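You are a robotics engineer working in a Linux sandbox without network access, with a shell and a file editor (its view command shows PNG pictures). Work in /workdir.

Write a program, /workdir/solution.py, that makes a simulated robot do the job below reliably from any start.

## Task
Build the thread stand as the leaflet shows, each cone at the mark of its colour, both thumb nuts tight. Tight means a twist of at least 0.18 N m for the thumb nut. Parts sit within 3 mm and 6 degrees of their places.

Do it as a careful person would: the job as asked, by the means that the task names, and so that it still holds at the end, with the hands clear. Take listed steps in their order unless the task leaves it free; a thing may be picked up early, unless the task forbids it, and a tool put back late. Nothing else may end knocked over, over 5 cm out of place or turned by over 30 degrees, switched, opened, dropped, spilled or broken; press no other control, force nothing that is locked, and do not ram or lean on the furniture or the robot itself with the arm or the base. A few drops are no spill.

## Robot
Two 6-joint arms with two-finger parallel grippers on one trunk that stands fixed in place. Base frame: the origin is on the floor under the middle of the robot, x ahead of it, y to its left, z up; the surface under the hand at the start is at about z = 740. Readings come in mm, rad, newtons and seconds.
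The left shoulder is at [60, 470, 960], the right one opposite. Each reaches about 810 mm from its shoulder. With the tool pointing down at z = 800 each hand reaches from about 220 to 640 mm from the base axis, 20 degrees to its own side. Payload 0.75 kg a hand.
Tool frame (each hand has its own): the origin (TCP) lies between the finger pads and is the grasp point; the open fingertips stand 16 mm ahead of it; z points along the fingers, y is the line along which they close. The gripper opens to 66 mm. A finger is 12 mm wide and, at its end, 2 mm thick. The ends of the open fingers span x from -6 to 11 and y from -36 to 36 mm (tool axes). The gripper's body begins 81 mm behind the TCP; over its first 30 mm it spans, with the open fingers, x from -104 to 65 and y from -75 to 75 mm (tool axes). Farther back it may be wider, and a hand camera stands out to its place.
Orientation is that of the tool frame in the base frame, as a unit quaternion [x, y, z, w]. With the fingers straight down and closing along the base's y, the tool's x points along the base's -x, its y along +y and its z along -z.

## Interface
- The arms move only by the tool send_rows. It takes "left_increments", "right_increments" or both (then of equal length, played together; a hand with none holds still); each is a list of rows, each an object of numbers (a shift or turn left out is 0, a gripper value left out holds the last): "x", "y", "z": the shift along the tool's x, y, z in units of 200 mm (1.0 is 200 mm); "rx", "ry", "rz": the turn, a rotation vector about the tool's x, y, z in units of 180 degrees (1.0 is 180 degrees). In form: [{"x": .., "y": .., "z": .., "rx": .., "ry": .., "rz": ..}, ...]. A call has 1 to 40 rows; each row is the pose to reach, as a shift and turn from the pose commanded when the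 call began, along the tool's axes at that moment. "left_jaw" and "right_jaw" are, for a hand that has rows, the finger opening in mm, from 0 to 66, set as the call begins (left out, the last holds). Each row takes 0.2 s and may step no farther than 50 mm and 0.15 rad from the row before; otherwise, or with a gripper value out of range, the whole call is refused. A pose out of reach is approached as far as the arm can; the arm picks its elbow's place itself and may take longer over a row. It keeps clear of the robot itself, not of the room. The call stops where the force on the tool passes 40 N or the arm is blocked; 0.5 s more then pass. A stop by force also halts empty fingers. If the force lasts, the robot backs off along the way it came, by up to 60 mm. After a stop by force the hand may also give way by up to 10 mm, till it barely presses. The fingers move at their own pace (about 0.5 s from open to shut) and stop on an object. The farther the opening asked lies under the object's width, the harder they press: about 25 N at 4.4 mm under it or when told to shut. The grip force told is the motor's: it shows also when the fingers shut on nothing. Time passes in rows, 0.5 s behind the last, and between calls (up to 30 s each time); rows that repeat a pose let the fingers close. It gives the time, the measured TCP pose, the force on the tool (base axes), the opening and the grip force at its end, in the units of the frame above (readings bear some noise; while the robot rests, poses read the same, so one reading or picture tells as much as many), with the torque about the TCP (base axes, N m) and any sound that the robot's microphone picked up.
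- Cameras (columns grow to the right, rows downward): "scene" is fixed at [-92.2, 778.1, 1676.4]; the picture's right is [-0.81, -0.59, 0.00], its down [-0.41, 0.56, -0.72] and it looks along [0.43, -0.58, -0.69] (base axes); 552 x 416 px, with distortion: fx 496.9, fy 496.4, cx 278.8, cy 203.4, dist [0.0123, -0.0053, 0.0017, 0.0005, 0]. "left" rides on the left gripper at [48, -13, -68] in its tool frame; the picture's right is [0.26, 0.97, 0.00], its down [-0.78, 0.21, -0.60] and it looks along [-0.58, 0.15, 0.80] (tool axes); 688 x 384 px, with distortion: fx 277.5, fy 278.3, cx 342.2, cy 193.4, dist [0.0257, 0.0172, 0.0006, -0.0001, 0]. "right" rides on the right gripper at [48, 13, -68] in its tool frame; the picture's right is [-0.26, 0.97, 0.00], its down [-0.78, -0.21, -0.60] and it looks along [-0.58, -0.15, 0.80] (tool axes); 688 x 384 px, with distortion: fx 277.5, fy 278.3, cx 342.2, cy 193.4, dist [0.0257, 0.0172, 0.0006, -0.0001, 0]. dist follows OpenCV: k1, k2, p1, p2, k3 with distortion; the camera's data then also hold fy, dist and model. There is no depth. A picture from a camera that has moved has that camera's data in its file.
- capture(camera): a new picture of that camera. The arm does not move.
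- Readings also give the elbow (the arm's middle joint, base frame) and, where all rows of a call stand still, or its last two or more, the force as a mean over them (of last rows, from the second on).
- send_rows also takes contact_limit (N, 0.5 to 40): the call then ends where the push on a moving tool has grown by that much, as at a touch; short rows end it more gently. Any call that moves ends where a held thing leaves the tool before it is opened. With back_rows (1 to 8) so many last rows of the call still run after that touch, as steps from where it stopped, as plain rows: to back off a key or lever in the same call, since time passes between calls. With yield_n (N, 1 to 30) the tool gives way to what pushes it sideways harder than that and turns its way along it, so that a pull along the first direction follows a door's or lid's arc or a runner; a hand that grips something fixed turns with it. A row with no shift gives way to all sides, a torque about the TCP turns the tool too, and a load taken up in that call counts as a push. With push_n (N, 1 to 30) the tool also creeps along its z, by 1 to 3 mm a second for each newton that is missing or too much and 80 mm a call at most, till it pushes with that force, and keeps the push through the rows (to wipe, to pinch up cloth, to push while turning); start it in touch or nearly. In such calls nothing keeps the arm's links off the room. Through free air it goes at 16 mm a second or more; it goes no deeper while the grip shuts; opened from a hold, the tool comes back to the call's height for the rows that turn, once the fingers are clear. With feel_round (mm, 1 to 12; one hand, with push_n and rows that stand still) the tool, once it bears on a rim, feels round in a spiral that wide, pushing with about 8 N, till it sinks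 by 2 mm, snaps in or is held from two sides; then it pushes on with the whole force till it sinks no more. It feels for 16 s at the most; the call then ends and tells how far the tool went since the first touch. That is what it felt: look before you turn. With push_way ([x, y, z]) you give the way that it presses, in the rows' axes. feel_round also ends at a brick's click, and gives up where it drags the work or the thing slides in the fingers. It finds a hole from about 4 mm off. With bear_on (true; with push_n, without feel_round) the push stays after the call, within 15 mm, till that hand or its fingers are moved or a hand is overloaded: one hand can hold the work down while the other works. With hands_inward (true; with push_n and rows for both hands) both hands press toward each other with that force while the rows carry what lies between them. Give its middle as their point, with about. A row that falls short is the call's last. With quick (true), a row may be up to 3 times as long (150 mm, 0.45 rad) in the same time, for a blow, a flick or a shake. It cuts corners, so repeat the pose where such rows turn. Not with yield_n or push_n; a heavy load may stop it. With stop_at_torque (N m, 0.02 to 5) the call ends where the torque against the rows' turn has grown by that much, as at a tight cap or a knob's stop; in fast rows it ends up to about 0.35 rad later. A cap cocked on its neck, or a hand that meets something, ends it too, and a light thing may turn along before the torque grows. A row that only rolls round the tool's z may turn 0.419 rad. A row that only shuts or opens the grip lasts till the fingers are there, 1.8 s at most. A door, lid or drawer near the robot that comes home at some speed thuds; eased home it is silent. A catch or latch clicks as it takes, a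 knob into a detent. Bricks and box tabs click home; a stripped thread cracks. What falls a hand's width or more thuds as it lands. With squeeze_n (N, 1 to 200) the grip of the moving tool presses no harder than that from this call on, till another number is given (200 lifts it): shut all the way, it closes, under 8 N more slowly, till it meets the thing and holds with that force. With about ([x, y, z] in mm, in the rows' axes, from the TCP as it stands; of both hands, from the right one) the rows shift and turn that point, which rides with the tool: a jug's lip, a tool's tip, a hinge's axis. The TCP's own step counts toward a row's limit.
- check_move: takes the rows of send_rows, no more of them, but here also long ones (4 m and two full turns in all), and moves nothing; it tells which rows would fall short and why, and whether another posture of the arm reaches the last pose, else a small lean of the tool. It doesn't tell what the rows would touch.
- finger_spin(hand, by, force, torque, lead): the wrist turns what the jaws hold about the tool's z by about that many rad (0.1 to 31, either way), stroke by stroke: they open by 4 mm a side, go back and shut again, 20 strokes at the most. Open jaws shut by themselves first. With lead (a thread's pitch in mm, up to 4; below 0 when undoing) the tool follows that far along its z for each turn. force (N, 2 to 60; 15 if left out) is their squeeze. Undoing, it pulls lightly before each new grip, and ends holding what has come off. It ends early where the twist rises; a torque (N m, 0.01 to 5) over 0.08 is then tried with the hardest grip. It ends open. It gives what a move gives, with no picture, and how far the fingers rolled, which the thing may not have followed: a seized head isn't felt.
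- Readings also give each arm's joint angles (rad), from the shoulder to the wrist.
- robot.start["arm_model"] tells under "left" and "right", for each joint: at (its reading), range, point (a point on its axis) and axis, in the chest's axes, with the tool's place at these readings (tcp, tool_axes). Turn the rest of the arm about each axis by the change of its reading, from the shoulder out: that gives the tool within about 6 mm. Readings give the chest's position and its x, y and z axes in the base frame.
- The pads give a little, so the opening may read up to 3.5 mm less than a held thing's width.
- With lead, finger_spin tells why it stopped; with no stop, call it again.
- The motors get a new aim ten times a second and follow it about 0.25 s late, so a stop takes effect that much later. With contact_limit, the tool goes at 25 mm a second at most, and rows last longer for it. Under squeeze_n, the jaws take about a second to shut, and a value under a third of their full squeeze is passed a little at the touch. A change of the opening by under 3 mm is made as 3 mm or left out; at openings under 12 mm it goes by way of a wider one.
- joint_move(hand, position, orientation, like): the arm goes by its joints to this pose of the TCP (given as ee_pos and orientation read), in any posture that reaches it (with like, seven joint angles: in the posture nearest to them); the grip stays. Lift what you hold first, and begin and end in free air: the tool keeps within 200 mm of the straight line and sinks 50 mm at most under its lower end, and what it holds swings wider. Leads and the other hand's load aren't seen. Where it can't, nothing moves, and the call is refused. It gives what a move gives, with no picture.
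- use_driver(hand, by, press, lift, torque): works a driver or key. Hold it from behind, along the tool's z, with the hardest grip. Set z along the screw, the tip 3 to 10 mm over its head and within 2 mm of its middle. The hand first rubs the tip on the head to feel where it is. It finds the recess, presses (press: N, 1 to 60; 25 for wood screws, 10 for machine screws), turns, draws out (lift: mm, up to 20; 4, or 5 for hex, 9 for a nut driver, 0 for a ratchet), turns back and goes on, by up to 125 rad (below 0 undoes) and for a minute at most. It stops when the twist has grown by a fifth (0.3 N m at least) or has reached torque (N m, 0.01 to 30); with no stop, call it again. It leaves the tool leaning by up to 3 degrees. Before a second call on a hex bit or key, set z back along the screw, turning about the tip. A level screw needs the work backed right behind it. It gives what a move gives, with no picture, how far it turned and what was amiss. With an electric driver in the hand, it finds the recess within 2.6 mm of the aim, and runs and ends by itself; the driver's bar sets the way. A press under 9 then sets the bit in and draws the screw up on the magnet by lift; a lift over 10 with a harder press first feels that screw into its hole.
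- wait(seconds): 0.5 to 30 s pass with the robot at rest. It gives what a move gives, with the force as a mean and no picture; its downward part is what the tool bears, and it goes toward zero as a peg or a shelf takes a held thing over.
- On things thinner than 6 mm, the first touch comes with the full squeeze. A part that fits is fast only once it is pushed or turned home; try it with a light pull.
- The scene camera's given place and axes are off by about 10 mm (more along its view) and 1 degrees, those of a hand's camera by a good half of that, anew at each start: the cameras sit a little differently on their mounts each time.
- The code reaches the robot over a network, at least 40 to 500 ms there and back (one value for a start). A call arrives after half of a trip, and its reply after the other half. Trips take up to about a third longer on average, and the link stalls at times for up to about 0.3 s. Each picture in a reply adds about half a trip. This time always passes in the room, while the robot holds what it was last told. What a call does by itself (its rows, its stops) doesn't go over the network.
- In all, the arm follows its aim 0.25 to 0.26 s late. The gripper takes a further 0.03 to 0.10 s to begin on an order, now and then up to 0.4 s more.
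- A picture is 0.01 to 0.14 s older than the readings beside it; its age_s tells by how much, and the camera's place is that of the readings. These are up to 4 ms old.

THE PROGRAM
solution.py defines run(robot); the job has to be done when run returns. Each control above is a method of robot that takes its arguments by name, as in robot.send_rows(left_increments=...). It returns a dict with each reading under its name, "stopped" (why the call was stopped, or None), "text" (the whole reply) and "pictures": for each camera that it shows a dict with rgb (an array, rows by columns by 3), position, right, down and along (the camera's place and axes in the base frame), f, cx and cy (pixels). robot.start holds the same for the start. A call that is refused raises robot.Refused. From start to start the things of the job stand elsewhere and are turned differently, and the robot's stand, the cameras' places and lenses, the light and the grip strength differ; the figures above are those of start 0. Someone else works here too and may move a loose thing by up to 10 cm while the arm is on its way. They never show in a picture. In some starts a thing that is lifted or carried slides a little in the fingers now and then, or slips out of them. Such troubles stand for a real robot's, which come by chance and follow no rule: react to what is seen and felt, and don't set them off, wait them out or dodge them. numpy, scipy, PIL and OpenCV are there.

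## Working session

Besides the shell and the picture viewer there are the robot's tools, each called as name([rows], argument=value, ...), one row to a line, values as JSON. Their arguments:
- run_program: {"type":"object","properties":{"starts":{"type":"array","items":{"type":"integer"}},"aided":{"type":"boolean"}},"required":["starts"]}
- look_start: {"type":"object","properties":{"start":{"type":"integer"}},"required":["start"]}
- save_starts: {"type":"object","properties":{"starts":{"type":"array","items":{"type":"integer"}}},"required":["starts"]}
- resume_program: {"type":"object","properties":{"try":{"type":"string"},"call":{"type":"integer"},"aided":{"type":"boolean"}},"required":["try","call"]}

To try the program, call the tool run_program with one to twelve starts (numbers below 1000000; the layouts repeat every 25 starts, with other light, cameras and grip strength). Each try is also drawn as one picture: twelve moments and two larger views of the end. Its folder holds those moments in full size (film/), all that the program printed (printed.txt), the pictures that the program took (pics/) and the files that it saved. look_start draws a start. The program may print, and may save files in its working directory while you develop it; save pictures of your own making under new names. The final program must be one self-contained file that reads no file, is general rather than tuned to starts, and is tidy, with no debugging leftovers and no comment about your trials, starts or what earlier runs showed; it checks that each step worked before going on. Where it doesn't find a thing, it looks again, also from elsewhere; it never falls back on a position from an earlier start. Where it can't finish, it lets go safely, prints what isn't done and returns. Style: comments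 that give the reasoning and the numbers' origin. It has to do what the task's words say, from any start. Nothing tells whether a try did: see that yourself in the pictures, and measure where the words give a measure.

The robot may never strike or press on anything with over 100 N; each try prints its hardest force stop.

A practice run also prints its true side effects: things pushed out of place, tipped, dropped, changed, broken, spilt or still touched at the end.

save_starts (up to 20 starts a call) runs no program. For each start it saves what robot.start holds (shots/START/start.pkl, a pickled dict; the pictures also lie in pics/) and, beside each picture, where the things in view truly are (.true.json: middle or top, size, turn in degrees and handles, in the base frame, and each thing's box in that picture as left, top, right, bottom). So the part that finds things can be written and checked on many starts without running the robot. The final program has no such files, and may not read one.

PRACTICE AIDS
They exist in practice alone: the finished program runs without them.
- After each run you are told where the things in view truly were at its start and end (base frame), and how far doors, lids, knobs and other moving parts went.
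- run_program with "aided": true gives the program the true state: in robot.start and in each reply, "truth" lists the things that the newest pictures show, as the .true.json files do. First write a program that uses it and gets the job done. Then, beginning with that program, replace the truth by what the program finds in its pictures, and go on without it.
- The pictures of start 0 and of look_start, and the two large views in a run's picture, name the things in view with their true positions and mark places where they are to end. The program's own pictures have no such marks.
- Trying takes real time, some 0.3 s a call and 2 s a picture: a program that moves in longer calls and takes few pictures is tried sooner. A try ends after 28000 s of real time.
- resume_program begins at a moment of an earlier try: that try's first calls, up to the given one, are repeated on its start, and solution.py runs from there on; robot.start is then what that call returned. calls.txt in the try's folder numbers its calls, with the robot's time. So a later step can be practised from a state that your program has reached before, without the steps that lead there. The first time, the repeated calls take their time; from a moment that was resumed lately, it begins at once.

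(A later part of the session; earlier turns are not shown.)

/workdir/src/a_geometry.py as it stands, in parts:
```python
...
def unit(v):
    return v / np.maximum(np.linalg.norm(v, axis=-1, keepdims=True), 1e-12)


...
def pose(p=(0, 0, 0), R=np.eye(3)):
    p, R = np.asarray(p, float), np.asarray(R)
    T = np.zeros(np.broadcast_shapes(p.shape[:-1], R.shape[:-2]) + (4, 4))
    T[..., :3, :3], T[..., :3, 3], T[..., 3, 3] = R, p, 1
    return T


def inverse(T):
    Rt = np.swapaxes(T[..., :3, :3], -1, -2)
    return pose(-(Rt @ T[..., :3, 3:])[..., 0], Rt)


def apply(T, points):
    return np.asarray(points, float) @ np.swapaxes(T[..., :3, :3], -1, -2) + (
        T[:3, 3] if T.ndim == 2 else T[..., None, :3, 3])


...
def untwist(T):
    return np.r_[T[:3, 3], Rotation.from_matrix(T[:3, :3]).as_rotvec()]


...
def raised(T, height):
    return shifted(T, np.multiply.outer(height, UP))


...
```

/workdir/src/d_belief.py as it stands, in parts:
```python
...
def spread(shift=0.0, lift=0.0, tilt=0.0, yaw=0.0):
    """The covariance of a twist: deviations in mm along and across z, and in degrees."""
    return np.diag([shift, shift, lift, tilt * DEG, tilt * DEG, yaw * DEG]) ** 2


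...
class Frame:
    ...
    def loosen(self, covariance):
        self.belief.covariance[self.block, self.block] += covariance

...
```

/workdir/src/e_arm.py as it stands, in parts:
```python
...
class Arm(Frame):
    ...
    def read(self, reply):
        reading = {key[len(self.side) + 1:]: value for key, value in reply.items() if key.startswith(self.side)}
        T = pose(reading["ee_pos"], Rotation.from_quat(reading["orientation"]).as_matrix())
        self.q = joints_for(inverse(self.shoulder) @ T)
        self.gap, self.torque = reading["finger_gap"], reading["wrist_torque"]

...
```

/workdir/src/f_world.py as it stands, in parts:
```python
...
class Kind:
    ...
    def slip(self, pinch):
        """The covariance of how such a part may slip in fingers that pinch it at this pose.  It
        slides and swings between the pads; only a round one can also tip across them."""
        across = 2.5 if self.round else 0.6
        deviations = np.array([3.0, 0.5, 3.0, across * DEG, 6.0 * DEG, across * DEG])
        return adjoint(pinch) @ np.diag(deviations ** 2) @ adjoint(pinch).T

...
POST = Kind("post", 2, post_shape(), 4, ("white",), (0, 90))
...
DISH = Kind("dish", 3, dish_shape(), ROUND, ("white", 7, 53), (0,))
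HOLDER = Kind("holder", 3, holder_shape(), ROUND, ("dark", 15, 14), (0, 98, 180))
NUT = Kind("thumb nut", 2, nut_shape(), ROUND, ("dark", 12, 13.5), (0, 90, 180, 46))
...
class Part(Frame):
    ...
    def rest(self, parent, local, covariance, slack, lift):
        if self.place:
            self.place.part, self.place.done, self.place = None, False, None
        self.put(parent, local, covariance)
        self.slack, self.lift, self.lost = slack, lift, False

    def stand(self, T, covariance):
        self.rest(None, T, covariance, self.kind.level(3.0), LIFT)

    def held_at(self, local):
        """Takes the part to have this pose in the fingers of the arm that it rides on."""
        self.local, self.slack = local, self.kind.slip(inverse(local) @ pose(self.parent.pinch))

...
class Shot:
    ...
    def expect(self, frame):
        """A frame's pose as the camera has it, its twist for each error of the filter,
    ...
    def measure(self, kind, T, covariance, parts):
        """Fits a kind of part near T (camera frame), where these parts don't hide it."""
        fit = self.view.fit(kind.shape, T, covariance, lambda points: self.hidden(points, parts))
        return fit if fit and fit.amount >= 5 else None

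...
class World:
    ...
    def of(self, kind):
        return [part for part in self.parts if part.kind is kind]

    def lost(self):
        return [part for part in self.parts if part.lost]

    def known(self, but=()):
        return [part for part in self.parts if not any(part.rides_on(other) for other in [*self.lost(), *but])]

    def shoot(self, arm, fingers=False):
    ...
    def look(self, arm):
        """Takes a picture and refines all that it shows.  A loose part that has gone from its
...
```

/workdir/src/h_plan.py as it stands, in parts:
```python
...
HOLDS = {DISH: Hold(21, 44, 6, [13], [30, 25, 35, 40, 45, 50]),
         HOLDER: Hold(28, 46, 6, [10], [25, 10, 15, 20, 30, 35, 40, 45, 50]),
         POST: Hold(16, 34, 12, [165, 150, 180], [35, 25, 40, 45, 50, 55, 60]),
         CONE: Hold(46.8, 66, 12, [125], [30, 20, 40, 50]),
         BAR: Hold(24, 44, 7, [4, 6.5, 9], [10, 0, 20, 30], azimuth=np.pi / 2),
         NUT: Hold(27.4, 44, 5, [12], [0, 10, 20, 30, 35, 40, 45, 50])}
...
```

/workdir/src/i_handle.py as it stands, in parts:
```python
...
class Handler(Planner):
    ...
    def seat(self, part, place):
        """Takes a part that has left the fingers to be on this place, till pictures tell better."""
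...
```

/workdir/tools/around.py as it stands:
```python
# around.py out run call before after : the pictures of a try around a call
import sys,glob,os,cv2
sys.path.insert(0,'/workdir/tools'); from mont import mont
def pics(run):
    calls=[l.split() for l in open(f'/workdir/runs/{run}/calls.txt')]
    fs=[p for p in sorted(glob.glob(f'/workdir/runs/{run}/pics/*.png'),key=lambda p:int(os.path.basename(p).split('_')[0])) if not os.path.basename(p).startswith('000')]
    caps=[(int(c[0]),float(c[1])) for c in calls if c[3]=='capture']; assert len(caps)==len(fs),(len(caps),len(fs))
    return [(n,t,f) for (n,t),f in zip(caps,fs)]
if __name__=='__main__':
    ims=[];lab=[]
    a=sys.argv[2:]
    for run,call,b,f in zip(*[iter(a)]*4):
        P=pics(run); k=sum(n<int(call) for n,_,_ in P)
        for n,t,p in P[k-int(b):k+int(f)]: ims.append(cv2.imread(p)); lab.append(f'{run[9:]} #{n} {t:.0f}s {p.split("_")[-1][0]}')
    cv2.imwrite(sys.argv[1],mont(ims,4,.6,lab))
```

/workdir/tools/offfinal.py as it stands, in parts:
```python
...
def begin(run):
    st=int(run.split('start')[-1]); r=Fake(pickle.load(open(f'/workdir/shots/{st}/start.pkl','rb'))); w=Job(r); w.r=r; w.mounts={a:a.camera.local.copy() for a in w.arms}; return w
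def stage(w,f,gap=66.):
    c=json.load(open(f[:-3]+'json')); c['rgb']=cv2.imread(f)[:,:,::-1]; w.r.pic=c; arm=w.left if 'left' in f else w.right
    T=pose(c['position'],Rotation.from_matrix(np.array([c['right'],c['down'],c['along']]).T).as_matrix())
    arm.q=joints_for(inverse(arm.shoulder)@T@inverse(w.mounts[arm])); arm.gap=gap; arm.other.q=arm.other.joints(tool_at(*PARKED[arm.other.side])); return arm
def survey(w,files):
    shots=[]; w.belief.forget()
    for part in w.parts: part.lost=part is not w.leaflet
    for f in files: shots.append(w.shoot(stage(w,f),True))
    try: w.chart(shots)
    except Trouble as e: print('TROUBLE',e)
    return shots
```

```bash
cd /workdir && cat src/d_belief.py src/f_world.py
```

```text
# ----------------------------------------------------------------------------
# What is known of all poses: one extended Kalman filter.
# ----------------------------------------------------------------------------

def spread(shift=0.0, lift=0.0, tilt=0.0, yaw=0.0):
    """The covariance of a twist: deviations in mm along and across z, and in degrees."""
    return np.diag([shift, shift, lift, tilt * DEG, tilt * DEG, yaw * DEG]) ** 2


class Belief:
    """The joint covariance of the errors of all frames.  The arms' calibration is
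    part of it, so every picture of a known part also improves that."""

    def __init__(self):
        self.frames = []
        self.covariance = np.zeros((0, 0))

    def enrol(self, frame):
        self.frames.append(frame)
        self.covariance = np.pad(self.covariance, (0, 6))
        return slice(len(self.covariance) - 6, len(self.covariance))

    def forget(self):
        """Keeps the poses, but is again as unsure of each as when it was set."""
        for frame in self.frames:
            frame.put(frame.parent, frame.local, frame.prior)

    def update(self, H, information, pull, noise):
        """Takes in normal equations for the twist H @ errors + noise."""
        reach = self.covariance @ H.T
        gain = reach @ np.linalg.inv(np.eye(6) + information @ (H @ reach + noise))
        step = gain @ pull
        self.covariance -= gain @ information @ reach.T
        self.covariance = (self.covariance + self.covariance.T) / 2
        for frame in self.frames:
            frame.correct(step[frame.block])


class Frame:
    """A pose relative to a parent frame (None: the room), with its error in the filter."""

    def __init__(self, belief, parent, local, covariance):
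        self.belief, self.block = belief, belief.enrol(self)
        self.put(parent, local, covariance)

    def put(self, parent, local, covariance):
        """Sets the frame anew and forgets what was known of it."""
        self.parent, self.local, self.prior = parent, local, covariance
        self.belief.covariance[self.block] = self.belief.covariance[:, self.block] = 0
        self.loosen(covariance)

    def loosen(self, covariance):
        self.belief.covariance[self.block, self.block] += covariance

    def correct(self, step):
        self.local = self.local @ twist(step)

    def rename(self, T):
        """Makes the pose T of this frame the frame itself, keeping what is known of it."""
        carry, covariance = adjoint(inverse(T)), self.belief.covariance
        covariance[self.block] = carry @ covariance[self.block]
        covariance[:, self.block] = covariance[:, self.block] @ carry.T
        self.local = self.local @ T

    def locate(self, parent=None):
        """The pose in the room, and its twist for each error of the filter."""
        if parent is None:
            parent = self.parent.locate() if self.parent else (np.eye(4), np.zeros((6, len(self.belief.covariance))))
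        J = adjoint(inverse(self.local)) @ parent[1]
        J[:, self.block] += np.eye(6)
        return parent[0] @ self.local, J

    @property
    def pose(self):
        return self.parent.pose @ self.local if self.parent else self.local

    def rides_on(self, other):
        return self is other or self.parent is not None and self.parent.rides_on(other)
# ----------------------------------------------------------------------------
# The parts, and keeping track of them with the hands' cameras.
# ----------------------------------------------------------------------------

class Kind:
    """What the parts of one kind share.  turns: how many turns about z leave it the same.
    patch: the colour, height and half sizes (or radius) by which it is found.  lies: the
    tilts (degrees, from its shape) at which it can come to rest on the bench after a fall."""

    def __init__(self, name, count, shape, turns, patch=(None,), lies=()):
        self.name, self.count, self.shape, self.patch, self.lies = name, count, shape, patch, lies
        self.turns = standing(0, 0, 0, np.arange(turns) * 2 * np.pi / turns)
        self.round = turns == ROUND
        self.corners = shape.corners()
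        points = np.vstack([self.corners] + [edge[0] for edge in shape.parts])
        self.outline = points[np.unique(np.round(points / 16), axis=0, return_index=True)[1]]
        self.radius, self.low, self.high = np.hypot(points[:, 0], points[:, 1]).max(), points.min(0), points.max(0)
        self.middle, self.size = (self.low + self.high) / 2, np.linalg.norm(self.high - self.low)
        points = self.low + (self.high - self.low) * qmc.Halton(3, scramble=False).random(1500)
        self.body = points[shape.distance(points) < 0][:70]

    def level(self, shift):
        """The covariance of such a part that stands level and may be this far off."""
        return spread(shift, 0.05, 0.03, 0 if self.round else shift / max(self.radius, 30) / DEG)

    def askew(self, shift):
        """The covariance of such a part that lies anyhow, if its ends may be this far off."""
        x, y, z = np.maximum(self.high - self.middle, 20)
        deviations = shift / np.array([1, 1, 1, max(y, z), max(x, z), np.inf if self.round else max(x, y)])
        carry = adjoint(pose(self.middle))
        return carry @ np.diag(deviations ** 2) @ carry.T

    def slip(self, pinch):
        """The covariance of how such a part may slip in fingers that pinch it at this pose.  It
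        slides and swings between the pads; only a round one can also tip across them."""
        across = 2.5 if self.round else 0.6
        deviations = np.array([3.0, 0.5, 3.0, across * DEG, 6.0 * DEG, across * DEG])
        return adjoint(pinch) @ np.diag(deviations ** 2) @ adjoint(pinch).T

    def lowest(self, T):
        return apply(T, self.corners)[..., 2].min(-1)

    def lying(self, x, y, yaw, tilt):
        """Poses in which such a part touches the bench with this tilt, its middle over x, y."""
        T = standing(x, y, 0, yaw) @ pose(R=turn(1, tilt)) @ pose(-self.middle)
        return raised(T, TABLE_Z - self.lowest(T))

    def restings(self, x, y):
        """All the poses in which such a part may come to rest with its middle over x, y."""
        yaws = np.arange(ROUND) * 2 * np.pi / ROUND
        return np.vstack([self.lying(x, y, yaws if tilt % 180 else yaws[:ROUND // len(self.turns)], tilt * DEG)
                          for tilt in self.lies])

    def apart(self, A, B):
        """How far two poses differ at the worst corner, but for turns that leave the part the same."""
        return np.linalg.norm(apply(A @ self.turns, self.corners) - apply(B, self.corners), axis=-1).max(1).min()


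ROUND = 24      # a round part is tried in steps of 15 degrees
FOOT = Kind("foot", 1, foot_shape(), 1, ("white", PLATE_TOP, 58, 205))
CONE = Kind("cone", 3, cone_shape(), ROUND, ("green", 8, 42), (0, 99, 45))
RACK = Kind("post rack", 1, rack_shape(), 2, ("dark", 12, 52, 22))
POST = Kind("post", 2, post_shape(), 4, ("white",), (0, 90))
BAR = Kind("bar", 1, bar_shape(), 2, ("white", REST_TOP + BAR_TOP, 12, 202), (0,))
RESTS = Kind("bar rest", 1, rests_shape(), 2)
DISH = Kind("dish", 3, dish_shape(), ROUND, ("white", 7, 53), (0,))
HOLDER = Kind("holder", 3, holder_shape(), ROUND, ("dark", 15, 14), (0, 98, 180))
NUT = Kind("thumb nut", 2, nut_shape(), ROUND, ("dark", 12, 13.5), (0, 90, 180, 46))
LEAFLET = Kind("leaflet", 1, leaflet_shape(), 1)
SURROUNDINGS, TRUNK = surroundings_shape(), trunk_shape()

# Parts are searched for on the whole bench between its front edge and the wall.
CELL = 3.0
BENCH_X, BENCH_Y = np.meshgrid(np.arange(215, 830, CELL), np.arange(-430, 650, CELL), indexing="ij")
# A part in view has 0.6 to 1 of its edges found, clutter about 0.2, and a nut taken for a holder 0.5.
UNSEEN, SEEN, SURE = 0.27, 0.42, 0.62
FINGER_NOISE = np.diag([1.2, 0.6, 1.8, 0.016, 0.016, 0.016]) ** 2      # their rounded edges are vague
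# So near the camera, one fit bridges only some millimetres of its mount's error: it starts from all of these.
MOUNT_SHIFTS = np.array(list(itertools.product((-6, 0, 6), (-5, 0, 5), range(-24, 25, 6))))
POST_PLAY = spread(0.5, 0.2, 0.7, 1.5)                                  # in a slot or socket
LIFT, RACK_LIFT = 25.0, 40.0
BAR_ENDS = np.array([(0, y, BAR_TOP) for y in SOCKETS])
# Slides (mm) and swings (degrees) in the fingers are tried in steps that one fit can bridge.
SLIDES, SWINGS = range(-12, 25, 6), (-12, 0, 12)
# The colour marks on the foot's front: the middle line of each, and their height.
MARKS, MARK_HEIGHT = [polyline([(-58, y - 14, 9.3), (-58, y + 14, 9.3)], 8) for y in SPINDLES], 8.0
# Points all over the work place, from the leaflet's lower edge.
WORK_PLACE = np.array(list(itertools.product(np.arange(BENCH_FRONT + 25, 100, 35), np.arange(-420, 480, 35), [12])))


class Part(Frame):
    def __init__(self, belief, kind):
        super().__init__(belief, None, np.eye(4), spread())
        self.kind, self.lost, self.place = kind, True, None
        self.strayed = False        # whether it has ever left its place unseen
        self.slack = spread()       # how it may move unnoticed where it now is
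        self.lift = 0.0             # how far it has to go straight up to be free
        self.colours = []           # views of its coloured spots: number, size in the picture, colour

    def rest(self, parent, local, covariance, slack, lift):
        if self.place:
            self.place.part, self.place.done, self.place = None, False, None
        self.put(parent, local, covariance)
        self.slack, self.lift, self.lost = slack, lift, False

    def stand(self, T, covariance):
        self.rest(None, T, covariance, self.kind.level(3.0), LIFT)

    def held_at(self, local):
        """Takes the part to have this pose in the fingers of the arm that it rides on."""
        self.local, self.slack = local, self.kind.slip(inverse(local) @ pose(self.parent.pinch))

    @property
    def fallen(self):
        return tilt_of(self.pose) > 25 * DEG

    def colour(self, spot=0):
        """The median of the three largest views of a spot; None if it has not been seen."""
        views = sorted((view for view in self.colours if view[0] == spot), key=lambda view: view[1])[-3:]
        return np.median([view[2] for view in views], 0) if views else None


class Shot:
    """A picture of one hand's camera, with the state of the arms at that time."""

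    def __init__(self, arm, q, view):
        self.arm, self.q, self.gap, self.view = arm, q, arm.gap, view
        self.other_arm = arm.other.spheres(arm.other.q, arm.other.gap)
        self.fits, self.missed = {}, []

    def mask_fingers(self):
        covered, g = np.zeros_like(self.view.clear), self.gap / 2
        corners = np.array([(-1.8, g, 16), (8.1, g, 16), (8.1, g + 1.9, 16), (15.6, g + 19, -23),
                            (16.6, g + 60, -24), (-32, g + 90, -60), (-32, g + 8, -66), (-1.8, g, 16)])
        for way in (1, -1):
            uv = self.view.pixels(apply(inverse(self.arm.camera.local), polyline(corners * (1, way, 1), 12)))
            cv2.fillPoly(covered, [np.clip(uv, -3000, 3000).round().astype(np.int32)], 1)
        self.view.clear = 1 - cv2.dilate(covered, np.ones((9, 9), np.uint8))

    @property
    def camera(self):
        return self.arm.tool(self.q) @ self.arm.camera.local

    def expect(self, frame):
        """A frame's pose as the camera has it, its twist for each error of the filter,
        and the covariances of that twist: by the readings' noise alone, and in all."""
        tool = self.arm.locate(self.q)
        (camera, own), (T, J) = self.arm.camera.locate(tool), tool if frame is self.arm else frame.locate()
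        T = inverse(camera) @ T
        H = J - adjoint(inverse(T)) @ own
        carry = adjoint(inverse(self.arm.camera.local @ T))
        noise = FINGER_NOISE if frame is self.arm else carry @ READING_NOISE @ carry.T * (not frame.rides_on(self.arm))
        return T, H, noise, H @ frame.belief.covariance @ H.T + noise

    def absorb(self, frame, fit):
        T, H, noise, _ = self.expect(frame)
        frame.belief.update(H, fit.information, fit.pull_from(T), noise)
        self.fits[frame] = fit

    def hidden(self, points, parts):
        """Whether these parts or the other arm hide points given in the camera's frame."""
        camera = self.camera
        centres, radii = apply(inverse(camera), self.other_arm[0]), self.other_arm[1]
        ahead = unit(points) @ centres.T
        along = np.clip(ahead, 0, np.linalg.norm(points, axis=1)[:, None])
        hidden = ((centres * centres).sum(1) - along * (2 * ahead - along) < radii ** 2).any(1)
        for part in parts:
            back = inverse(part.pose) @ camera
            hidden |= part.kind.shape.hides(back[:3, 3], apply(back, points), 0.8)
        return hidden

    def plain(self, points, parts):
        """Whether these points of the room are in plain view."""
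        points = apply(inverse(self.camera), points)
        return (points[:, 2] > 30) & self.view.shows(self.view.pixels(points)) & ~self.hidden(points, parts)

    def would_show(self, part, others):
        """Whether a part would be plain to see: near, and hardly hidden by others, whose outlines are not exact."""
        points = apply(part.pose, part.kind.body)
        points = points[self.plain(points, []) & (np.linalg.norm(points - self.camera[:3, 3], axis=1) < 400)]
        return len(points) > 12 and self.plain(points, others).mean() > 0.7

    def measure(self, kind, T, covariance, parts):
        """Fits a kind of part near T (camera frame), where these parts don't hide it."""
        fit = self.view.fit(kind.shape, T, covariance, lambda points: self.hidden(points, parts))
        return fit if fit and fit.amount >= 5 else None

    def likeness(self, colour, parts):
        """For each pixel: how much it has this colour, judged against the wooden top (so whatever
        the light), and whether it can tell, being clear of the fingers and these parts."""
        rgb = self.view.rgb + 2
        red, green, blue = rgb[::4, ::4].reshape(-1, 3).T
        wooden = (abs(blue / red - 0.53) < 0.19) & (abs(green / red - 0.77) < 0.15) & (red > 60)
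        wood = np.median(np.c_[red, green, blue][wooden], 0) if wooden.sum() > 50 else (180, 145, 100)
        red, green, blue = np.moveaxis(rgb / wood, -1, 0)
        light = np.maximum(red, green)
        # In grain and shadow the wood keeps its blue at 0.76 to 1.1 of its red, and its light over 0.42.
        vivid = np.maximum(green - 1.5 * red, 0.76 - blue / red) / 0.1
        score = {"white": np.minimum((blue - 1.2) / 0.3, (red - 0.8) / 0.2), "green": (green - 1.5 * red) / 0.2,
                 "dark": (0.58 - light) / 0.2, "vivid": vivid, "deep": np.maximum(vivid, (0.5 - light) / 0.1),
                 "strange": np.max([blue / red - 1.1, 0.76 - blue / red, 0.42 - light], 0) / 0.1}[colour]
        clear = self.view.without(self.hidden(1500 * self.view.rays(), parts))
        return (np.dstack([np.clip(score, 0, 1), np.ones_like(score)]) * clear).astype(np.float32)
< truncated lines 282-290 >
...  def at(self, points):
        """How many of the shots show the colour at each point, and how many can tell."""
        total = 0
        for back, view, image in self.layers:
            seen = apply(back, points)
            total = total + sample(image, np.where(seen[..., 2:] > 30, view.pixels(seen), -9), cv2.BORDER_CONSTANT)
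        return np.moveaxis(total, -1, 0)


def bench_plane(level):
    return np.dstack([BENCH_X, BENCH_Y, np.full_like(BENCH_X, TABLE_Z + level)])


def peaks(rating, bench, least, apart):
    """The cells of the bench's grid with the highest ratings, one by one, leaving out the neighbours' places."""
    points = apply(inverse(bench), bench_plane(10).reshape(-1, 3))
    rating = rating * ((SURROUNDINGS.distance(points) > 0) & (points[:, 0] > BENCH_FRONT)).reshape(rating.shape)
    while rating.max() > least:
        cell = np.unravel_index(rating.argmax(), rating.shape)
        yield cell
        rating[np.hypot(BENCH_X - BENCH_X[cell], BENCH_Y - BENCH_Y[cell]) < apart] = 0


def patches(shots, kind, parts, bench, count):
    """The likeliest poses of a kind on the bench, by its colour patch in these shots.
    Each shot is laid on the plane of the patch, where all views of it coincide."""
    colour, level, *size = kind.patch
    total, views = Tally({shot: shot.likeness(colour, parts) for shot in shots}).at(bench_plane(level))
    maps = total / np.maximum(views, 1), np.minimum(views, 1)
    half = int((np.linalg.norm(size) + 20) / CELL)
    offsets = np.dstack(np.mgrid[-half:half + 1, -half:half + 1]) * CELL
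    yaws = DEG * (np.zeros(1) if kind.round else np.arange(-90, 90, 8) if kind is RACK else np.arange(-42, 43, 1.5))
    ratings = np.zeros((len(yaws), *BENCH_X.shape), np.float32)
    for rating, yaw in zip(ratings, yaws):
        x, y = np.moveaxis(np.abs(offsets @ turn(2, yaw)[:2, :2]), -1, 0)
        beyond = np.hypot(x, y) - size[0] if kind.round else np.maximum(x - size[0], y - size[1])
        for sign, mask in ((1, beyond < 0), (-1, (beyond > 6) & (beyond < 18))):      # the patch, a band round it
            kernel = (mask / mask.sum()).astype(np.float32)
            amount, shown = (cv2.filter2D(m, -1, kernel, borderType=cv2.BORDER_CONSTANT) for m in maps)
            rating += sign * amount / np.maximum(shown, 0.4)
    cells = itertools.islice(peaks(ratings.max(0), bench, 0.3, 1.8 * min(size)), count)
    return [standing(BENCH_X[cell], BENCH_Y[cell], TABLE_Z + REST_TOP * (kind is BAR), yaws[ratings.argmax(0)[cell]])
            for cell in cells]


class World:
    """Both arms and all parts.  A part is lost until a picture has shown it."""

    def __init__(self, robot):
        self.belief = Belief()
        self.left, self.right = self.arms = [Arm(robot, side, self.belief) for side in ("left", "right")]
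        self.left.other, self.right.other = self.right, self.left
        kinds = FOOT, CONE, RACK, POST, BAR, RESTS, DISH, HOLDER, NUT, LEAFLET
        self.parts = [Part(self.belief, kind) for kind in kinds for _ in range(kind.count)]
        self.foot, self.rack, self.bar, self.rests, self.leaflet = (
            self.of(kind)[0] for kind in (FOOT, RACK, BAR, RESTS, LEAFLET))
        self.leaflet.stand(standing(650, 105, TABLE_Z), spread(60, yaw=1.5))    # where the search for it begins
        self.probe = Frame(self.belief, None, np.eye(4), spread())      # stands in for a part being tried
        self.open_view = {}                                             # each camera's view past open fingers
        self.odds = np.ones(len(WORK_PLACE))                            # of finding a lost part at each point
        self.trail = []                                                 # the last shots since a part was lost

    def of(self, kind):
        return [part for part in self.parts if part.kind is kind]

    def lost(self):
        return [part for part in self.parts if part.lost]

    def known(self, but=()):
        return [part for part in self.parts if not any(part.rides_on(other) for other in [*self.lost(), *but])]

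    def shoot(self, arm, fingers=False):
        shot = Shot(arm, arm.q, View(arm.robot.capture(camera=arm.side)["pictures"][arm.side]))
        if fingers:         # they tell how the camera sits on the hand
            T, _, _, covariance = shot.expect(arm)
            fits = [shot.view.fit(fingers_shape(shot.gap), shifted(T, shift), covariance) for shift in MOUNT_SHIFTS]
            fit = max(filter(None, fits), key=lambda fit: fit.support, default=None)
            if fit and fit.support > 0.75:      # a fit to the wrong edges of the fingers finds up to 0.7
                shot.absorb(arm, fit)
        shot.mask_fingers()
        self.open_view.setdefault(arm, shot.view)
        return shot

    def match(self, shot, part):
        """Whether the shot shows the part about where it is believed; None if it can't tell."""
        others = [other for other in self.known() if other is not part]
        T, _, _, tight = shot.expect(part)
        fit = shot.measure(part.kind, T, tight + part.slack / 25, others)
        if part.parent in self.arms and not (fit and fit.support > 0.9):
            fit = self.catch_up(shot, part, fit, others)
            T, _, _, tight = shot.expect(part)
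        elif fit and fit.support < SURE:
            wide = shot.measure(part.kind, T, tight + part.slack, others)
            fit = wide if wide and wide.support > fit.support + 0.08 else fit
        if fit is None or fit.support < SEEN:
            return False if fit and fit.support < UNSEEN and fit.amount > 9 else None
        if fit.evidence(T, tight + part.slack) > fit.evidence(T, tight) + 2:       # it has moved
            part.loosen(part.slack)
        shot.absorb(part, fit)
        self.note_colours(shot, part, others)
        return True

    def catch_up(self, shot, part, fit, others, rounds=2):
        """A load may have slid or swung in the fingers by more than one fit can follow.  It is tried
        from several such poses and taken to one that explains clearly more edges, if any: the
        farther off, the more.  Gives the best fit."""
        (T, _, _, tight), pinch, start = shot.expect(part), part.parent.pinch, part.local
        down, least, best = unit(-part.parent.pose[2, :3] * (1, 0, 1)), max(fit.merit if fit else 0, 0) + 0.8, None
        for slide, swing in itertools.product(SLIDES, SWINGS):
            local = pose(pinch, turn(1, swing * DEG)) @ pose(slide * down - pinch) @ start
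            trial = shot.measure(part.kind, T @ inverse(start) @ local, tight + part.slack, others)
            if trial and trial.support > SURE:
                way = untwist(inverse(T) @ trial.pose)
                merit = trial.merit - 0.1 * np.sqrt(way @ np.linalg.solve(part.slack, way))
                if merit > least:
                    fit, least, best = trial, merit, local
        if best is None:
            return fit
        part.held_at(best)
        part.loosen(part.slack)
        return self.catch_up(shot, part, fit, others, rounds - 1) if rounds > 1 else fit

    def note_colours(self, shot, part, others):
        """Notes the colour of a cone's thread, or of each mark on the foot's front."""
        T = shot.expect(part)[0]
        eye = inverse(T)[:3, 3]
        if part.kind is FOOT:
            spots, across = MARKS, MARK_HEIGHT * UP
        elif part.kind is CONE:
            out = unit(eye * (1, 1, 0))
            spots, across = [23.4 * out + polyline([55 * UP, 115 * UP], 8)], 20 * np.cross(UP, out)
        else:
            return
        for number, spot in enumerate(spots):
            uv = shot.view.pixels(apply(T, spot))
            sides = np.array([uv[-1] - uv[0], shot.view.pixels(apply(T, spot[4] + across)) - uv[4]])
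            size = abs(np.linalg.det(sides)) / np.linalg.norm(sides, axis=1).max()      # its narrow side, in px
            clear = shot.plain(apply(part.pose, spot), others) & ~part.kind.shape.hides(eye, spot, -0.4)
            if size > 6.5 and clear.sum() > 5:      # narrower, it takes on the colours beside it
                part.colours.append((number, size, np.median(shot.view.colours(uv[clear]), 0) * shot.view.gain))

    def confirm(self, shots, kind, T, covariance):
        """How well the shots bear out a part near T, with the best shot and its fit."""
        self.probe.put(None, T, covariance)
        others, fits = [part for part in self.known() if kind is not FOOT or part is not self.foot], []
        for shot in shots:
            seen, _, _, wide = shot.expect(self.probe)
            fits.append((shot, shot.measure(kind, seen, wide, others)))
        fits = [(shot, fit) for shot, fit in fits if fit]
        if not fits:
            return 0, None, None
        support = np.average([fit.support for _, fit in fits], weights=[fit.amount for _, fit in fits])
        return support, *max(fits, key=lambda pair: (pair[1].support - UNSEEN) * pair[1].amount)

    def anchor(self, shots):
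        """An arm's first pictures may be centimetres off.  The foot, found by its colour in
        the shot that shows it best, ties that arm to the other."""
        trials = [(*self.confirm([shot], FOOT, T, FOOT.level(5)), T)
                  for shot in shots for T in patches([shot], FOOT, [], self.leaflet.pose, 1)]
        trials = [trial for trial in trials if trial[0] > SURE and trial[2].amount > 25]
        if not trials:
            raise Trouble(f"the {shots[0].arm.side} camera does not show the foot")
        _, shot, fit, T = max(trials, key=lambda trial: trial[2].merit)
        if self.foot.lost:
            self.foot.stand(T, FOOT.level(40))
        shot.absorb(self.foot, fit)

    def chart(self, shots):
        """Finds the parts in shots of both arms, and with them where each arm truly is."""
        for shot in shots:
            shot.mask_fingers()     # anew, now that the cameras' mounts are known better
        for arm in self.arms:
            self.anchor([shot for shot in shots if shot.arm is arm])
        for shot in shots:
            self.match(shot, self.foot)
            self.match(shot, self.leaflet)
        if not any(self.leaflet in shot.fits for shot in shots):
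            raise Trouble("the leaflet, which marks the work place, is not seen")
        self.find(shots)
        self.refilter(shots)
        for arm in self.arms:
            fits = [shot.fits[self.foot] for shot in shots if shot.arm is arm and self.foot in shot.fits]
            if sum(fit.merit > 2.5 for fit in fits) < 2:
                raise Trouble(f"the {arm.side} camera's pictures of the foot do not agree")

    def find(self, shots):
        """Searches the shots for lost parts that stand as at the start, the large ones
        first: they hide the rest.  One that may have fallen is left to a closer search."""
        for kinds in ([FOOT], [CONE], [RACK], [POST], [BAR], [DISH], [HOLDER, NUT]):
            lost = [part for part in self.lost()
                    if part.kind in kinds and (part.kind in (FOOT, RACK, POST) or not part.strayed)]
            if not lost or kinds == [POST] and self.rack.lost:
                continue
            if kinds == [POST]:
                poses, covariance = [self.rack.pose @ pose((x, 0, RACK_FLOOR)) for x in RACK_SLOTS], 3 * POST_PLAY
            else:
                poses = patches(shots, kinds[0], self.known(), self.leaflet.pose, len(lost) + 2)
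                covariance = kinds[0].level(5)
            if kinds == [BAR]:      # a piece of it looks the same at each eyelet, so both ends have to be in view
                poses = [T for T in poses
                         if sum(shot.plain(apply(T, BAR_ENDS), self.known()) for shot in shots).all()]
            trials = [max(((*self.confirm(shots, kind, T, covariance), kind, T) for kind in kinds),
                          key=lambda trial: trial[0]) for T in poses]
            trials = [trial for trial in trials if trial[0] > (SURE if NUT in kinds else SEEN)]
            for _, best, fit, kind, T in sorted(trials, key=lambda trial: (UNSEEN - trial[0]) * trial[2].amount ** 0.5):
                part = next((part for part in lost if part.lost and part.kind is kind), None)
                rivals = [other for other in self.known() if other.kind in kinds]
                if part and all(np.linalg.norm((other.pose - T)[:3, 3]) > 1.5 * kind.radius for other in rivals):
                    self.restore(part, T)
                    best.absorb(part, fit)
                    for shot in shots:
                        if shot is not best:
                            self.match(shot, part)
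        for shot in shots if self.lost() else []:
            points = apply(self.leaflet.pose, WORK_PLACE)
            near = np.linalg.norm(points - shot.camera[:3, 3], axis=1) < 450
            self.odds[near & shot.plain(points, self.known())] *= 0.3

    def lose(self, part):
        """A part that has gone is most likely within 10 cm of where it was."""
        part.stand(part.pose, spread())
        part.lost, part.strayed, part.colours, self.trail = True, True, part.colours * (part is self.foot), []
        away = np.linalg.norm((apply(self.leaflet.pose, WORK_PLACE) - part.pose[:3, 3])[:, :2], axis=1)
        self.odds = np.maximum(self.odds, 1 + 30 * np.exp(-(away / 110) ** 2))

    def restore(self, part, T):
        part.stand(T, part.kind.level(20))
        if part.kind is POST:
            part.rest(self.rack, inverse(self.rack.pose) @ T, POST_PLAY, POST_PLAY, RACK_LIFT)
        if part.kind is BAR:
            self.rests.stand(raised(T, -REST_TOP), spread())

    def refilter(self, shots):
        """The first updates were made about poses that were far off.  This forgets what
        they taught, starts from where they led, and takes in all the shots anew."""
        for shot in shots:
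            for part in self.known([self.rests]):
                self.match(shot, part)
        self.belief.forget()
        for shot in shots:
            for frame, fit in list(shot.fits.items()):
                shot.absorb(frame, fit)

    def look(self, arm):
        """Takes a picture and refines all that it shows.  A loose part that has gone from its
        place is lost.  While one is, it may be what hides another, unless that is far larger."""
        shot = self.shoot(arm)
        parts = sorted(self.known([self.rests]), key=lambda part: not part.rides_on(arm))
        shot.missed = [part for part in parts if self.match(shot, part) is False]
        cover = max((part.kind.size for part in self.lost()), default=0)
        for part in shot.missed:
            if (part.parent in (None, self.rack) and part is not self.leaflet and part in self.known()
                    and part.kind.size > 2 * cover and shot.would_show(part, self.known([part]))):
                self.lose(part)
        self.find([shot])
        self.trail = self.trail[-5:] + [shot] if self.lost() else []
        return shot
```

save_starts(starts=[92])

```text
shots/92: start.pkl, pics/000_scene.true.json, pics/000_right.true.json, pics/000_left.true.json
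```

```bash
cd /workdir && cat tools/devlib.py | head -60; cat src/c_vision.py | sed -n 1,400p | grep -n "class Fit" -A60 | head -190; sed -n 196,210p src/b_shapes.py
```

```text
import sys,json,pickle,time
sys.path.insert(0,'/workdir/tools')
from mont import mont
np.set_printoptions(precision=2, suppress=True, linewidth=170)
NAMES={'thread stand foot':FOOT,'square post':POST,'cone dish':DISH,'cone holder':HOLDER,'thumb nut':NUT,'binding thread cone':CONE,'thread guide bar':BAR}
_fit_init=Fit.__init__
def _fi(s,T,samples,weight,miss,found): _fit_init(s,T,samples,weight,miss,found); s.samples,s.found=samples,found
Fit.__init__=_fi
def truth_of(st):
    tr={}
    for c in ['scene','left','right']:
        for x in json.load(open(f'/workdir/shots/{st}/pics/000_{c}.true.json'))['things']: tr[tuple(x['centre'])]=x
    return list(tr.values())
def true_pose(t): return standing(*t['centre'][:2],t['foot_top_z'][0],0. if NAMES[t['name']].round else (t['yaw']+90)*DEG)
def report(w,truth,out=print):
    s=''
    for p in w.parts:
        c=[true_pose(t) for t in truth if NAMES.get(t['name']) is p.kind]
        if p.lost: s+=f' {p.kind.name}:LOST'
        elif c:
            d=min((p.pose[:3,3]-T[:3,3] for T in c),key=np.linalg.norm); s+=f' {p.kind.name[:4]}:{d[0]:.1f},{d[1]:.1f}'
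    out(s)
def overlay(shot):
    im=np.clip(shot.view.rgb,0,255).astype(np.uint8)[:,:,::-1].copy()
    for part,f in list(shot.fits.items())+list(getattr(shot,'rejected',{}).items()):
        ok=shot.fits.get(part) is f
        for p,w in zip(f.samples.uv,f.found): cv2.circle(im,tuple((p*16).astype(int)),11,((255,0,0) if ok else (0,160,0)) if w>.4 else (0,0,255),-1,cv2.LINE_AA,4)
        c=np.clip(np.median(f.samples.uv,0),(0,10),(640,380)).astype(int)
        for col,th in(((0,0,0),3),((0,255,255) if ok else (80,80,255),1)): cv2.putText(im,'%d/%d'%(100*f.support,f.amount),tuple(c+8),0,0.38,col,th,cv2.LINE_AA)
    return im
def zoom(shot,part,size=440,fit=None,plain=False):
    f=fit or shot.fits[part]; uv=f.samples.uv; c=(uv.min(0)+uv.max(0))/2; h=max(np.ptp(uv,axis=0).max()/2+12,20); k=size/2/h
    M=np.array([[k,0,size/2-k*c[0]],[0,k,size/2-k*c[1]]]); im=cv2.warpAffine(np.clip(shot.view.rgb*shot.view.gain,0,255).astype(np.uint8)[:,:,::-1],M,(size,size),flags=cv2.INTER_CUBIC)
    if not plain:
        for p,w in zip(uv@M[:,:2].T+M[:,2],f.found): cv2.circle(im,tuple((p*16).astype(int)),20,(255,0,0) if w>.4 else (255,0,255),-1,cv2.LINE_AA,4)
    return im
188:class Fit:
189-    """pose: in the camera frame.  information, pull: the normal equations of a twist
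190-    from it.  support: the share of the edges found.  amount: how much edge was in view.
191-    merit: by how much the edges found outweigh those missed."""
192-
193-    def __init__(self, T, samples, weight, miss, found):
194-        self.pose = T
195-        self.information = samples.across.T @ (weight[:, None] * samples.across)
196-        self.pull = samples.across.T @ (weight * miss)
197-        self.amount = samples.share.sum()
198-        self.support = found @ samples.share / self.amount
199-        self.merit = (self.support - 0.5) * self.amount
200-
201-    def pull_from(self, T):
202-        return self.pull + self.information @ untwist(inverse(T) @ self.pose)
203-
204-    def evidence(self, T, covariance):
205-        """The log likelihood of the edges found, were the part at T with this covariance."""
206-        pull, widening = self.pull_from(T), np.eye(6) + self.information @ covariance
207-        return (pull @ covariance @ np.linalg.solve(widening, pull) - np.linalg.slogdet(widening)[1]) / 2
208-
209-
210-def matrix_root(covariance):
211-    values, vectors = np.linalg.eigh(covariance)
212-    return vectors * np.sqrt(np.maximum(values, 1e-14))


def post_shape():
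    s = Shape()
    s.box(8, 8, 0, POST_SHOULDER)
    s.drum(POST_SHOULDER, POST_TOP - 1, 2.8, 2.8, ANY, n=5)
    for low, high in ((2, 70), (70, 140), (140, POST_SHOULDER)):
        s.uprights(8, 8, low, high, ANY, ANY, step=6)
    s.ring(2.4, POST_TOP - 0.3, TOP, (1, 0.7), ANY, n=8)
    s.frame(8, 8, 0, -1, ANY, step=3)
    s.frame(8, 8, POST_SHOULDER, 1, ANY, ANY, step=3)
    return s


def cone_shape():
```

```bash
cd /workdir && cat > /tmp/r92.py <<'E'
import sys; sys.path.insert(0,'/workdir/tools')
exec(open('/workdir/tools/offfinal.py').read())
run='035_start92'; w=begin(run); P=pics(run); F={n:p for n,t,p in P}
survey(w,[p for n,t,p in P[:8]])
print([ (p.kind.name) for p in w.lost()])
for kind in (DISH,HOLDER):
    for part,place in zip(w.of(kind),[pl for pl in w.places if pl.kind is kind]): part.lost=False; part.stand(place.pose,spread()); w.seat(part,place)
posts=sorted(w.of(POST),key=lambda p:-p.pose[0,3]); w.seat(posts[0],w.span.posts[1])
for n in w.of(NUT): n.stand(raised(n.pose,-500),spread())
for n,g in ((432,34),(435,66),(438,34),(440,34),(442,34)):
    s=w.look(stage(w,F[n],g)); print(n,[(p.kind.name,round(f.support,2)) for p,f in s.fits.items()])
part=posts[1]; arm=stage(w,F[448],14.); hold=HOLDS[POST]
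tool=raised(arm.pose,-38); local=inverse(tool)@part.pose; pinch=pose(hold.pinch)
d=apply(inverse(local),hold.pinch); print('pinch in post',d)
local=local@pose((d[0],d[1],0)); slip=POST.slip(inverse(local)@pinch)
part.rest(arm,local,slip/30+slip/10,slip,0); arm.load,arm.pinch=part,hold.pinch
place=w.span.posts[0]
ql=arm.q
for n,l in ((448,448),(450,450),(452,450),(458,459),(459,459),(461,462),(462,462),(466,467),(467,467),(470,471),(471,471)):
    ql=stage(w,F[l],14.).q; a=stage(w,F[n],14. if n==l else 66.)
    if n!=l: w.left.q=ql; w.left.gap=14.
    s=w.look(a); f=s.fits.get(part)
    print(n,a.side,'grip at',apply(inverse(part.local),hold.pinch).round(1),'off',(part.pose-place.pose)[:3,3].round(1),f and (round(f.support,2),round(f.amount,1),round(f.merit,2)),'foot',w.foot in s.fits and round(s.fits[w.foot].support,2))
E
time OMP_NUM_THREADS=1 python3 /tmp/r92.py
```

```text
[]
432 [('post', np.float64(0.9))]
435 [('foot', np.float64(0.85)), ('cone', np.float64(0.68)), ('cone', np.float64(0.66)), ('cone', np.float64(0.91)), ('post rack', np.float64(0.68)), ('post', np.float64(0.87)), ('post', np.float64(0.88)), ('bar', np.float64(0.55)), ('dish', np.float64(0.67)), ('dish', np.float64(0.6)), ('dish', np.float64(0.75)), ('holder', np.float64(0.71)), ('holder', np.float64(0.78)), ('holder', np.float64(0.77)), ('leaflet', np.float64(0.89))]
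438 [('cone', np.float64(0.9)), ('post rack', np.float64(0.76)), ('post', np.float64(0.87)), ('leaflet', np.float64(0.89))]
440 [('cone', np.float64(0.86)), ('post', np.float64(0.74))]
442 [('cone', np.float64(0.86)), ('post', np.float64(0.57))]
pinch in post [ -2.58  -1.11 163.64]
448 left grip at [ -2.8  -0.2 164.3] off [121.8   9.6  28.8] (np.float64(0.73), np.float64(9.1), np.float64(2.07)) foot False
450 left grip at [ -3.1  -0.3 164.4] off [ 9.2  2.6 43.5] (np.float64(0.75), np.float64(8.3), np.float64(2.07)) foot False
452 right grip at [ -1.3  -0.2 164.8] off [ 1.5  2.3 43. ] (np.float64(0.83), np.float64(19.5), np.float64(6.45)) foot 0.9
458 right grip at [ -1.4  -0.2 164.7] off [-2.6  1.6 36. ] (np.float64(0.79), np.float64(19.5), np.float64(5.7)) foot 0.68
459 left grip at [ -1.2   0.1 165. ] off [-3.3  0.1 35.8] (np.float64(0.86), np.float64(8.3), np.float64(3.0)) foot False
461 right grip at [ -1.4  -0.  164.9] off [-3.3 -1.  45.3] (np.float64(0.8), np.float64(19.5), np.float64(5.92)) foot 0.94
462 left grip at [ -1.4   0.  165. ] off [-3.3 -1.1 45.2] (np.float64(0.78), np.float64(7.9), np.float64(2.16)) foot False
466 right grip at [ -1.6  -0.  164.9] off [-4.9  3.1 32. ] (np.float64(0.81), np.float64(19.6), np.float64(6.0)) foot 0.81
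467 left grip at [ -1.6  -0.  165. ] off [-4.9  3.  32. ] (np.float64(0.79), np.float64(7.9), np.float64(2.3)) foot False
470 right grip at [ -1.5  -0.1 164.2] off [-5.7  3.4 23.7] (np.float64(0.83), np.float64(21.4), np.float64(7.06)) foot 0.81
471 left grip at [ -1.4   0.1 164. ] off [-5.8  2.9 23.8] (np.float64(0.86), np.float64(7.6), np.float64(2.7)) foot False
real	0m33.317s
user	0m32.820s
sys	0m0.353s
```

```bash
cd /workdir && python3 - <<'E'
s=open('/tmp/r92.py').read()
head=s[:s.index('ql=arm.q')]
open('/tmp/r92b.py','w').write(head+'''
import copy
SEQ=((448,448),(450,450),(452,450),(458,459),(459,459),(461,462),(462,462),(466,467),(467,467),(470,471),(471,471))
def st(n,l):
    ql=stage(w,F[l],14.).q; a=stage(w,F[n],14. if n==l else 66.)
    if n!=l: w.left.q=ql; w.left.gap=14.
    return a
def table(a):
    shot=w.shoot(a); others=[o for o in w.known() if o is not part]
    (T,_,_,tight),pinch,start=shot.expect(part),part.parent.pinch,part.local
    down=unit(-part.parent.pose[2,:3]*(1,0,1)); f=shot.measure(POST,T,tight+part.slack/25,others)
    o='base %.2f/%.1f |'%(f.support,f.merit) if f else 'none'
    for slide in range(-24,25,6):
        local=pose(slide*down)@start; t=shot.measure(POST,T@inverse(start)@local,tight+part.slack,others)
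        if t:
            way=untwist(inverse(T)@t.pose); o+=' %d:(%.0f) %.2f/%.1f'%(slide,way[2],t.support,t.merit-0.1*np.sqrt(way@np.linalg.solve(part.slack,way)))
    print('   ',o)
for n,l in SEQ:
    a=st(n,l); print(n,a.side); table(a); s=w.look(a)
    if n==452:
        part.held_at(part.local@pose((0,0,-22))); part.loosen(part.slack); print('FORCED')
    print('    grip at',apply(inverse(part.local),hold.pinch).round(1),'off',(part.pose-place.pose)[:3,3].round(1))
''')
E
time OMP_NUM_THREADS=1 python3 /tmp/r92b.py | tail -36
```

```text
442 [('cone', np.float64(0.86)), ('post', np.float64(0.57))]
pinch in post [ -2.58  -1.11 163.64]
448 left
    base 0.60/0.7 | -24:(24) 0.79/1.7 -18:(18) 0.82/2.0 -12:(12) 0.60/0.3 -6:(6) 0.65/0.9 0:(-0) 0.73/1.9 6:(-6) 0.45/-0.7 12:(-13) 0.38/-1.6 18:(-17) 0.36/-2.1 24:(-24) 0.25/-4.0
    grip at [ -2.8  -0.2 164.3] off [121.8   9.6  28.8]
450 left
    base 0.75/2.1 | -24:(24) 0.87/2.1 -18:(18) 0.84/2.2 -12:(12) 0.84/2.0 -6:(6) 0.87/2.3 0:(-0) 0.80/2.4 6:(-7) 0.57/0.5 12:(-13) 0.56/0.2 18:(-20) 0.47/-1.0 24:(-24) 0.36/-2.6
    grip at [ -3.1  -0.3 164.4] off [ 9.2  2.6 43.5]
452 right
    base 0.84/6.5 | -24:(22) 0.61/1.5 -18:(18) 0.61/1.7 -12:(13) 0.60/1.7 -6:(2) 0.82/6.1 0:(1) 0.82/6.1 6:(-1) 0.85/6.7 12:(-9) 0.74/4.8 18:(-22) 0.83/6.1 24:(-24) 0.78/4.4
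FORCED
    grip at [ -1.3  -0.2 186.8] off [ 1.8  2.6 21. ]
458 right
    base 0.75/4.7 | -24:(23) 0.78/4.7 -18:(9) 0.80/5.9 -12:(8) 0.81/6.0 -6:(7) 0.83/6.4 0:(-0) 0.77/4.9 6:(-6) 0.76/4.7 12:(-12) 0.79/4.9 18:(-18) 0.82/5.2 24:(-24) 0.75/4.1
    grip at [ -1.7  -0.1 180.2] off [-3.4  1.2 20.5]
459 left
    base 0.53/0.3 | -24:(25) 0.76/1.0 -18:(18) 0.84/2.0 -12:(12) 0.62/0.9 -6:(6) 0.62/1.1 0:(-1) 0.54/0.4 6:(-4) 0.49/-0.2 12:(-11) 0.40/-1.6 18:(-17) 0.37/-2.2 24:(-23) 0.40/-2.0
    grip at [ -1.5   0.  179.4] off [-3.9  0.1 21.4]
461 right
    base 0.74/4.8 | -24:(17) 0.82/5.7 -18:(16) 0.83/5.9 -12:(12) 0.75/4.8 -6:(6) 0.77/5.4 0:(-6) 0.80/5.9 6:(-7) 0.78/5.8 12:(-12) 0.74/4.2 18:(-18) 0.76/4.4 24:(-24) 0.75/3.9
    grip at [ -1.2   0.1 185.9] off [-5.3 -2.8 24.3]
462 left
    base 0.42/-1.0 | -24:(23) 0.86/2.0 -18:(17) 0.62/0.7 -12:(11) 0.58/0.5 -6:(5) 0.54/0.2 0:(2) 0.52/0.1 6:(-6) 0.41/-1.3 12:(-12) 0.40/-1.7 18:(-18) 0.40/-1.8 24:(-24) 0.39/-2.1
    grip at [ -1.2  -0.1 186.2] off [-5.1 -2.2 24. ]
466 right
    base 0.82/5.6 | -24:(24) 0.80/5.0 -18:(17) 0.74/4.3 -12:(10) 0.75/4.9 -6:(6) 0.81/5.3 0:(0) 0.82/5.6 6:(-6) 0.77/4.9 12:(-12) 0.79/4.9 18:(-18) 0.76/4.3 24:(-26) 0.74/3.9
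    grip at [ -1.3  -0.1 186.3] off [-6.6  1.9 10.7]
467 left
    base 0.40/-1.2 | -24:(23) 0.85/1.9 -18:(17) 0.67/1.2 -12:(12) 0.60/0.6 -6:(6) 0.55/0.4 0:(1) 0.48/-0.3 6:(-6) 0.41/-1.3 12:(-12) 0.40/-1.7 18:(-18) 0.41/-1.8 24:(-24) 0.40/-2.0
    grip at [ -1.3  -0.1 186.4] off [-6.6  2.  10.6]
470 right
    base 0.83/6.1 | -24:(24) 0.84/6.4 -18:(16) 0.78/4.8 -12:(10) 0.81/5.5 -6:(6) 0.83/5.8 0:(-0) 0.83/6.0 6:(-6) 0.80/5.4 12:(-12) 0.83/5.5 18:(-18) 0.82/5.4 24:(-24) 0.82/5.4
    grip at [ -1.2  -0.1 186.4] off [-7.3  0.8  1.5]
471 left
    base 0.49/-0.1 | -24:(24) 0.89/2.0 -18:(18) 0.63/0.7 -12:(13) 0.59/0.5 -6:(7) 0.55/0.4 0:(2) 0.49/-0.1 6:(-6) 0.38/-1.7 12:(-12) 0.37/-2.0 18:(-18) 0.38/-2.0 24:(-24) 0.38/-2.2
    grip at [ -1.1  -0.  184.4] off [-6.8  1.9  3.5]
real	0m36.145s
user	0m35.599s
sys	0m0.401s
```

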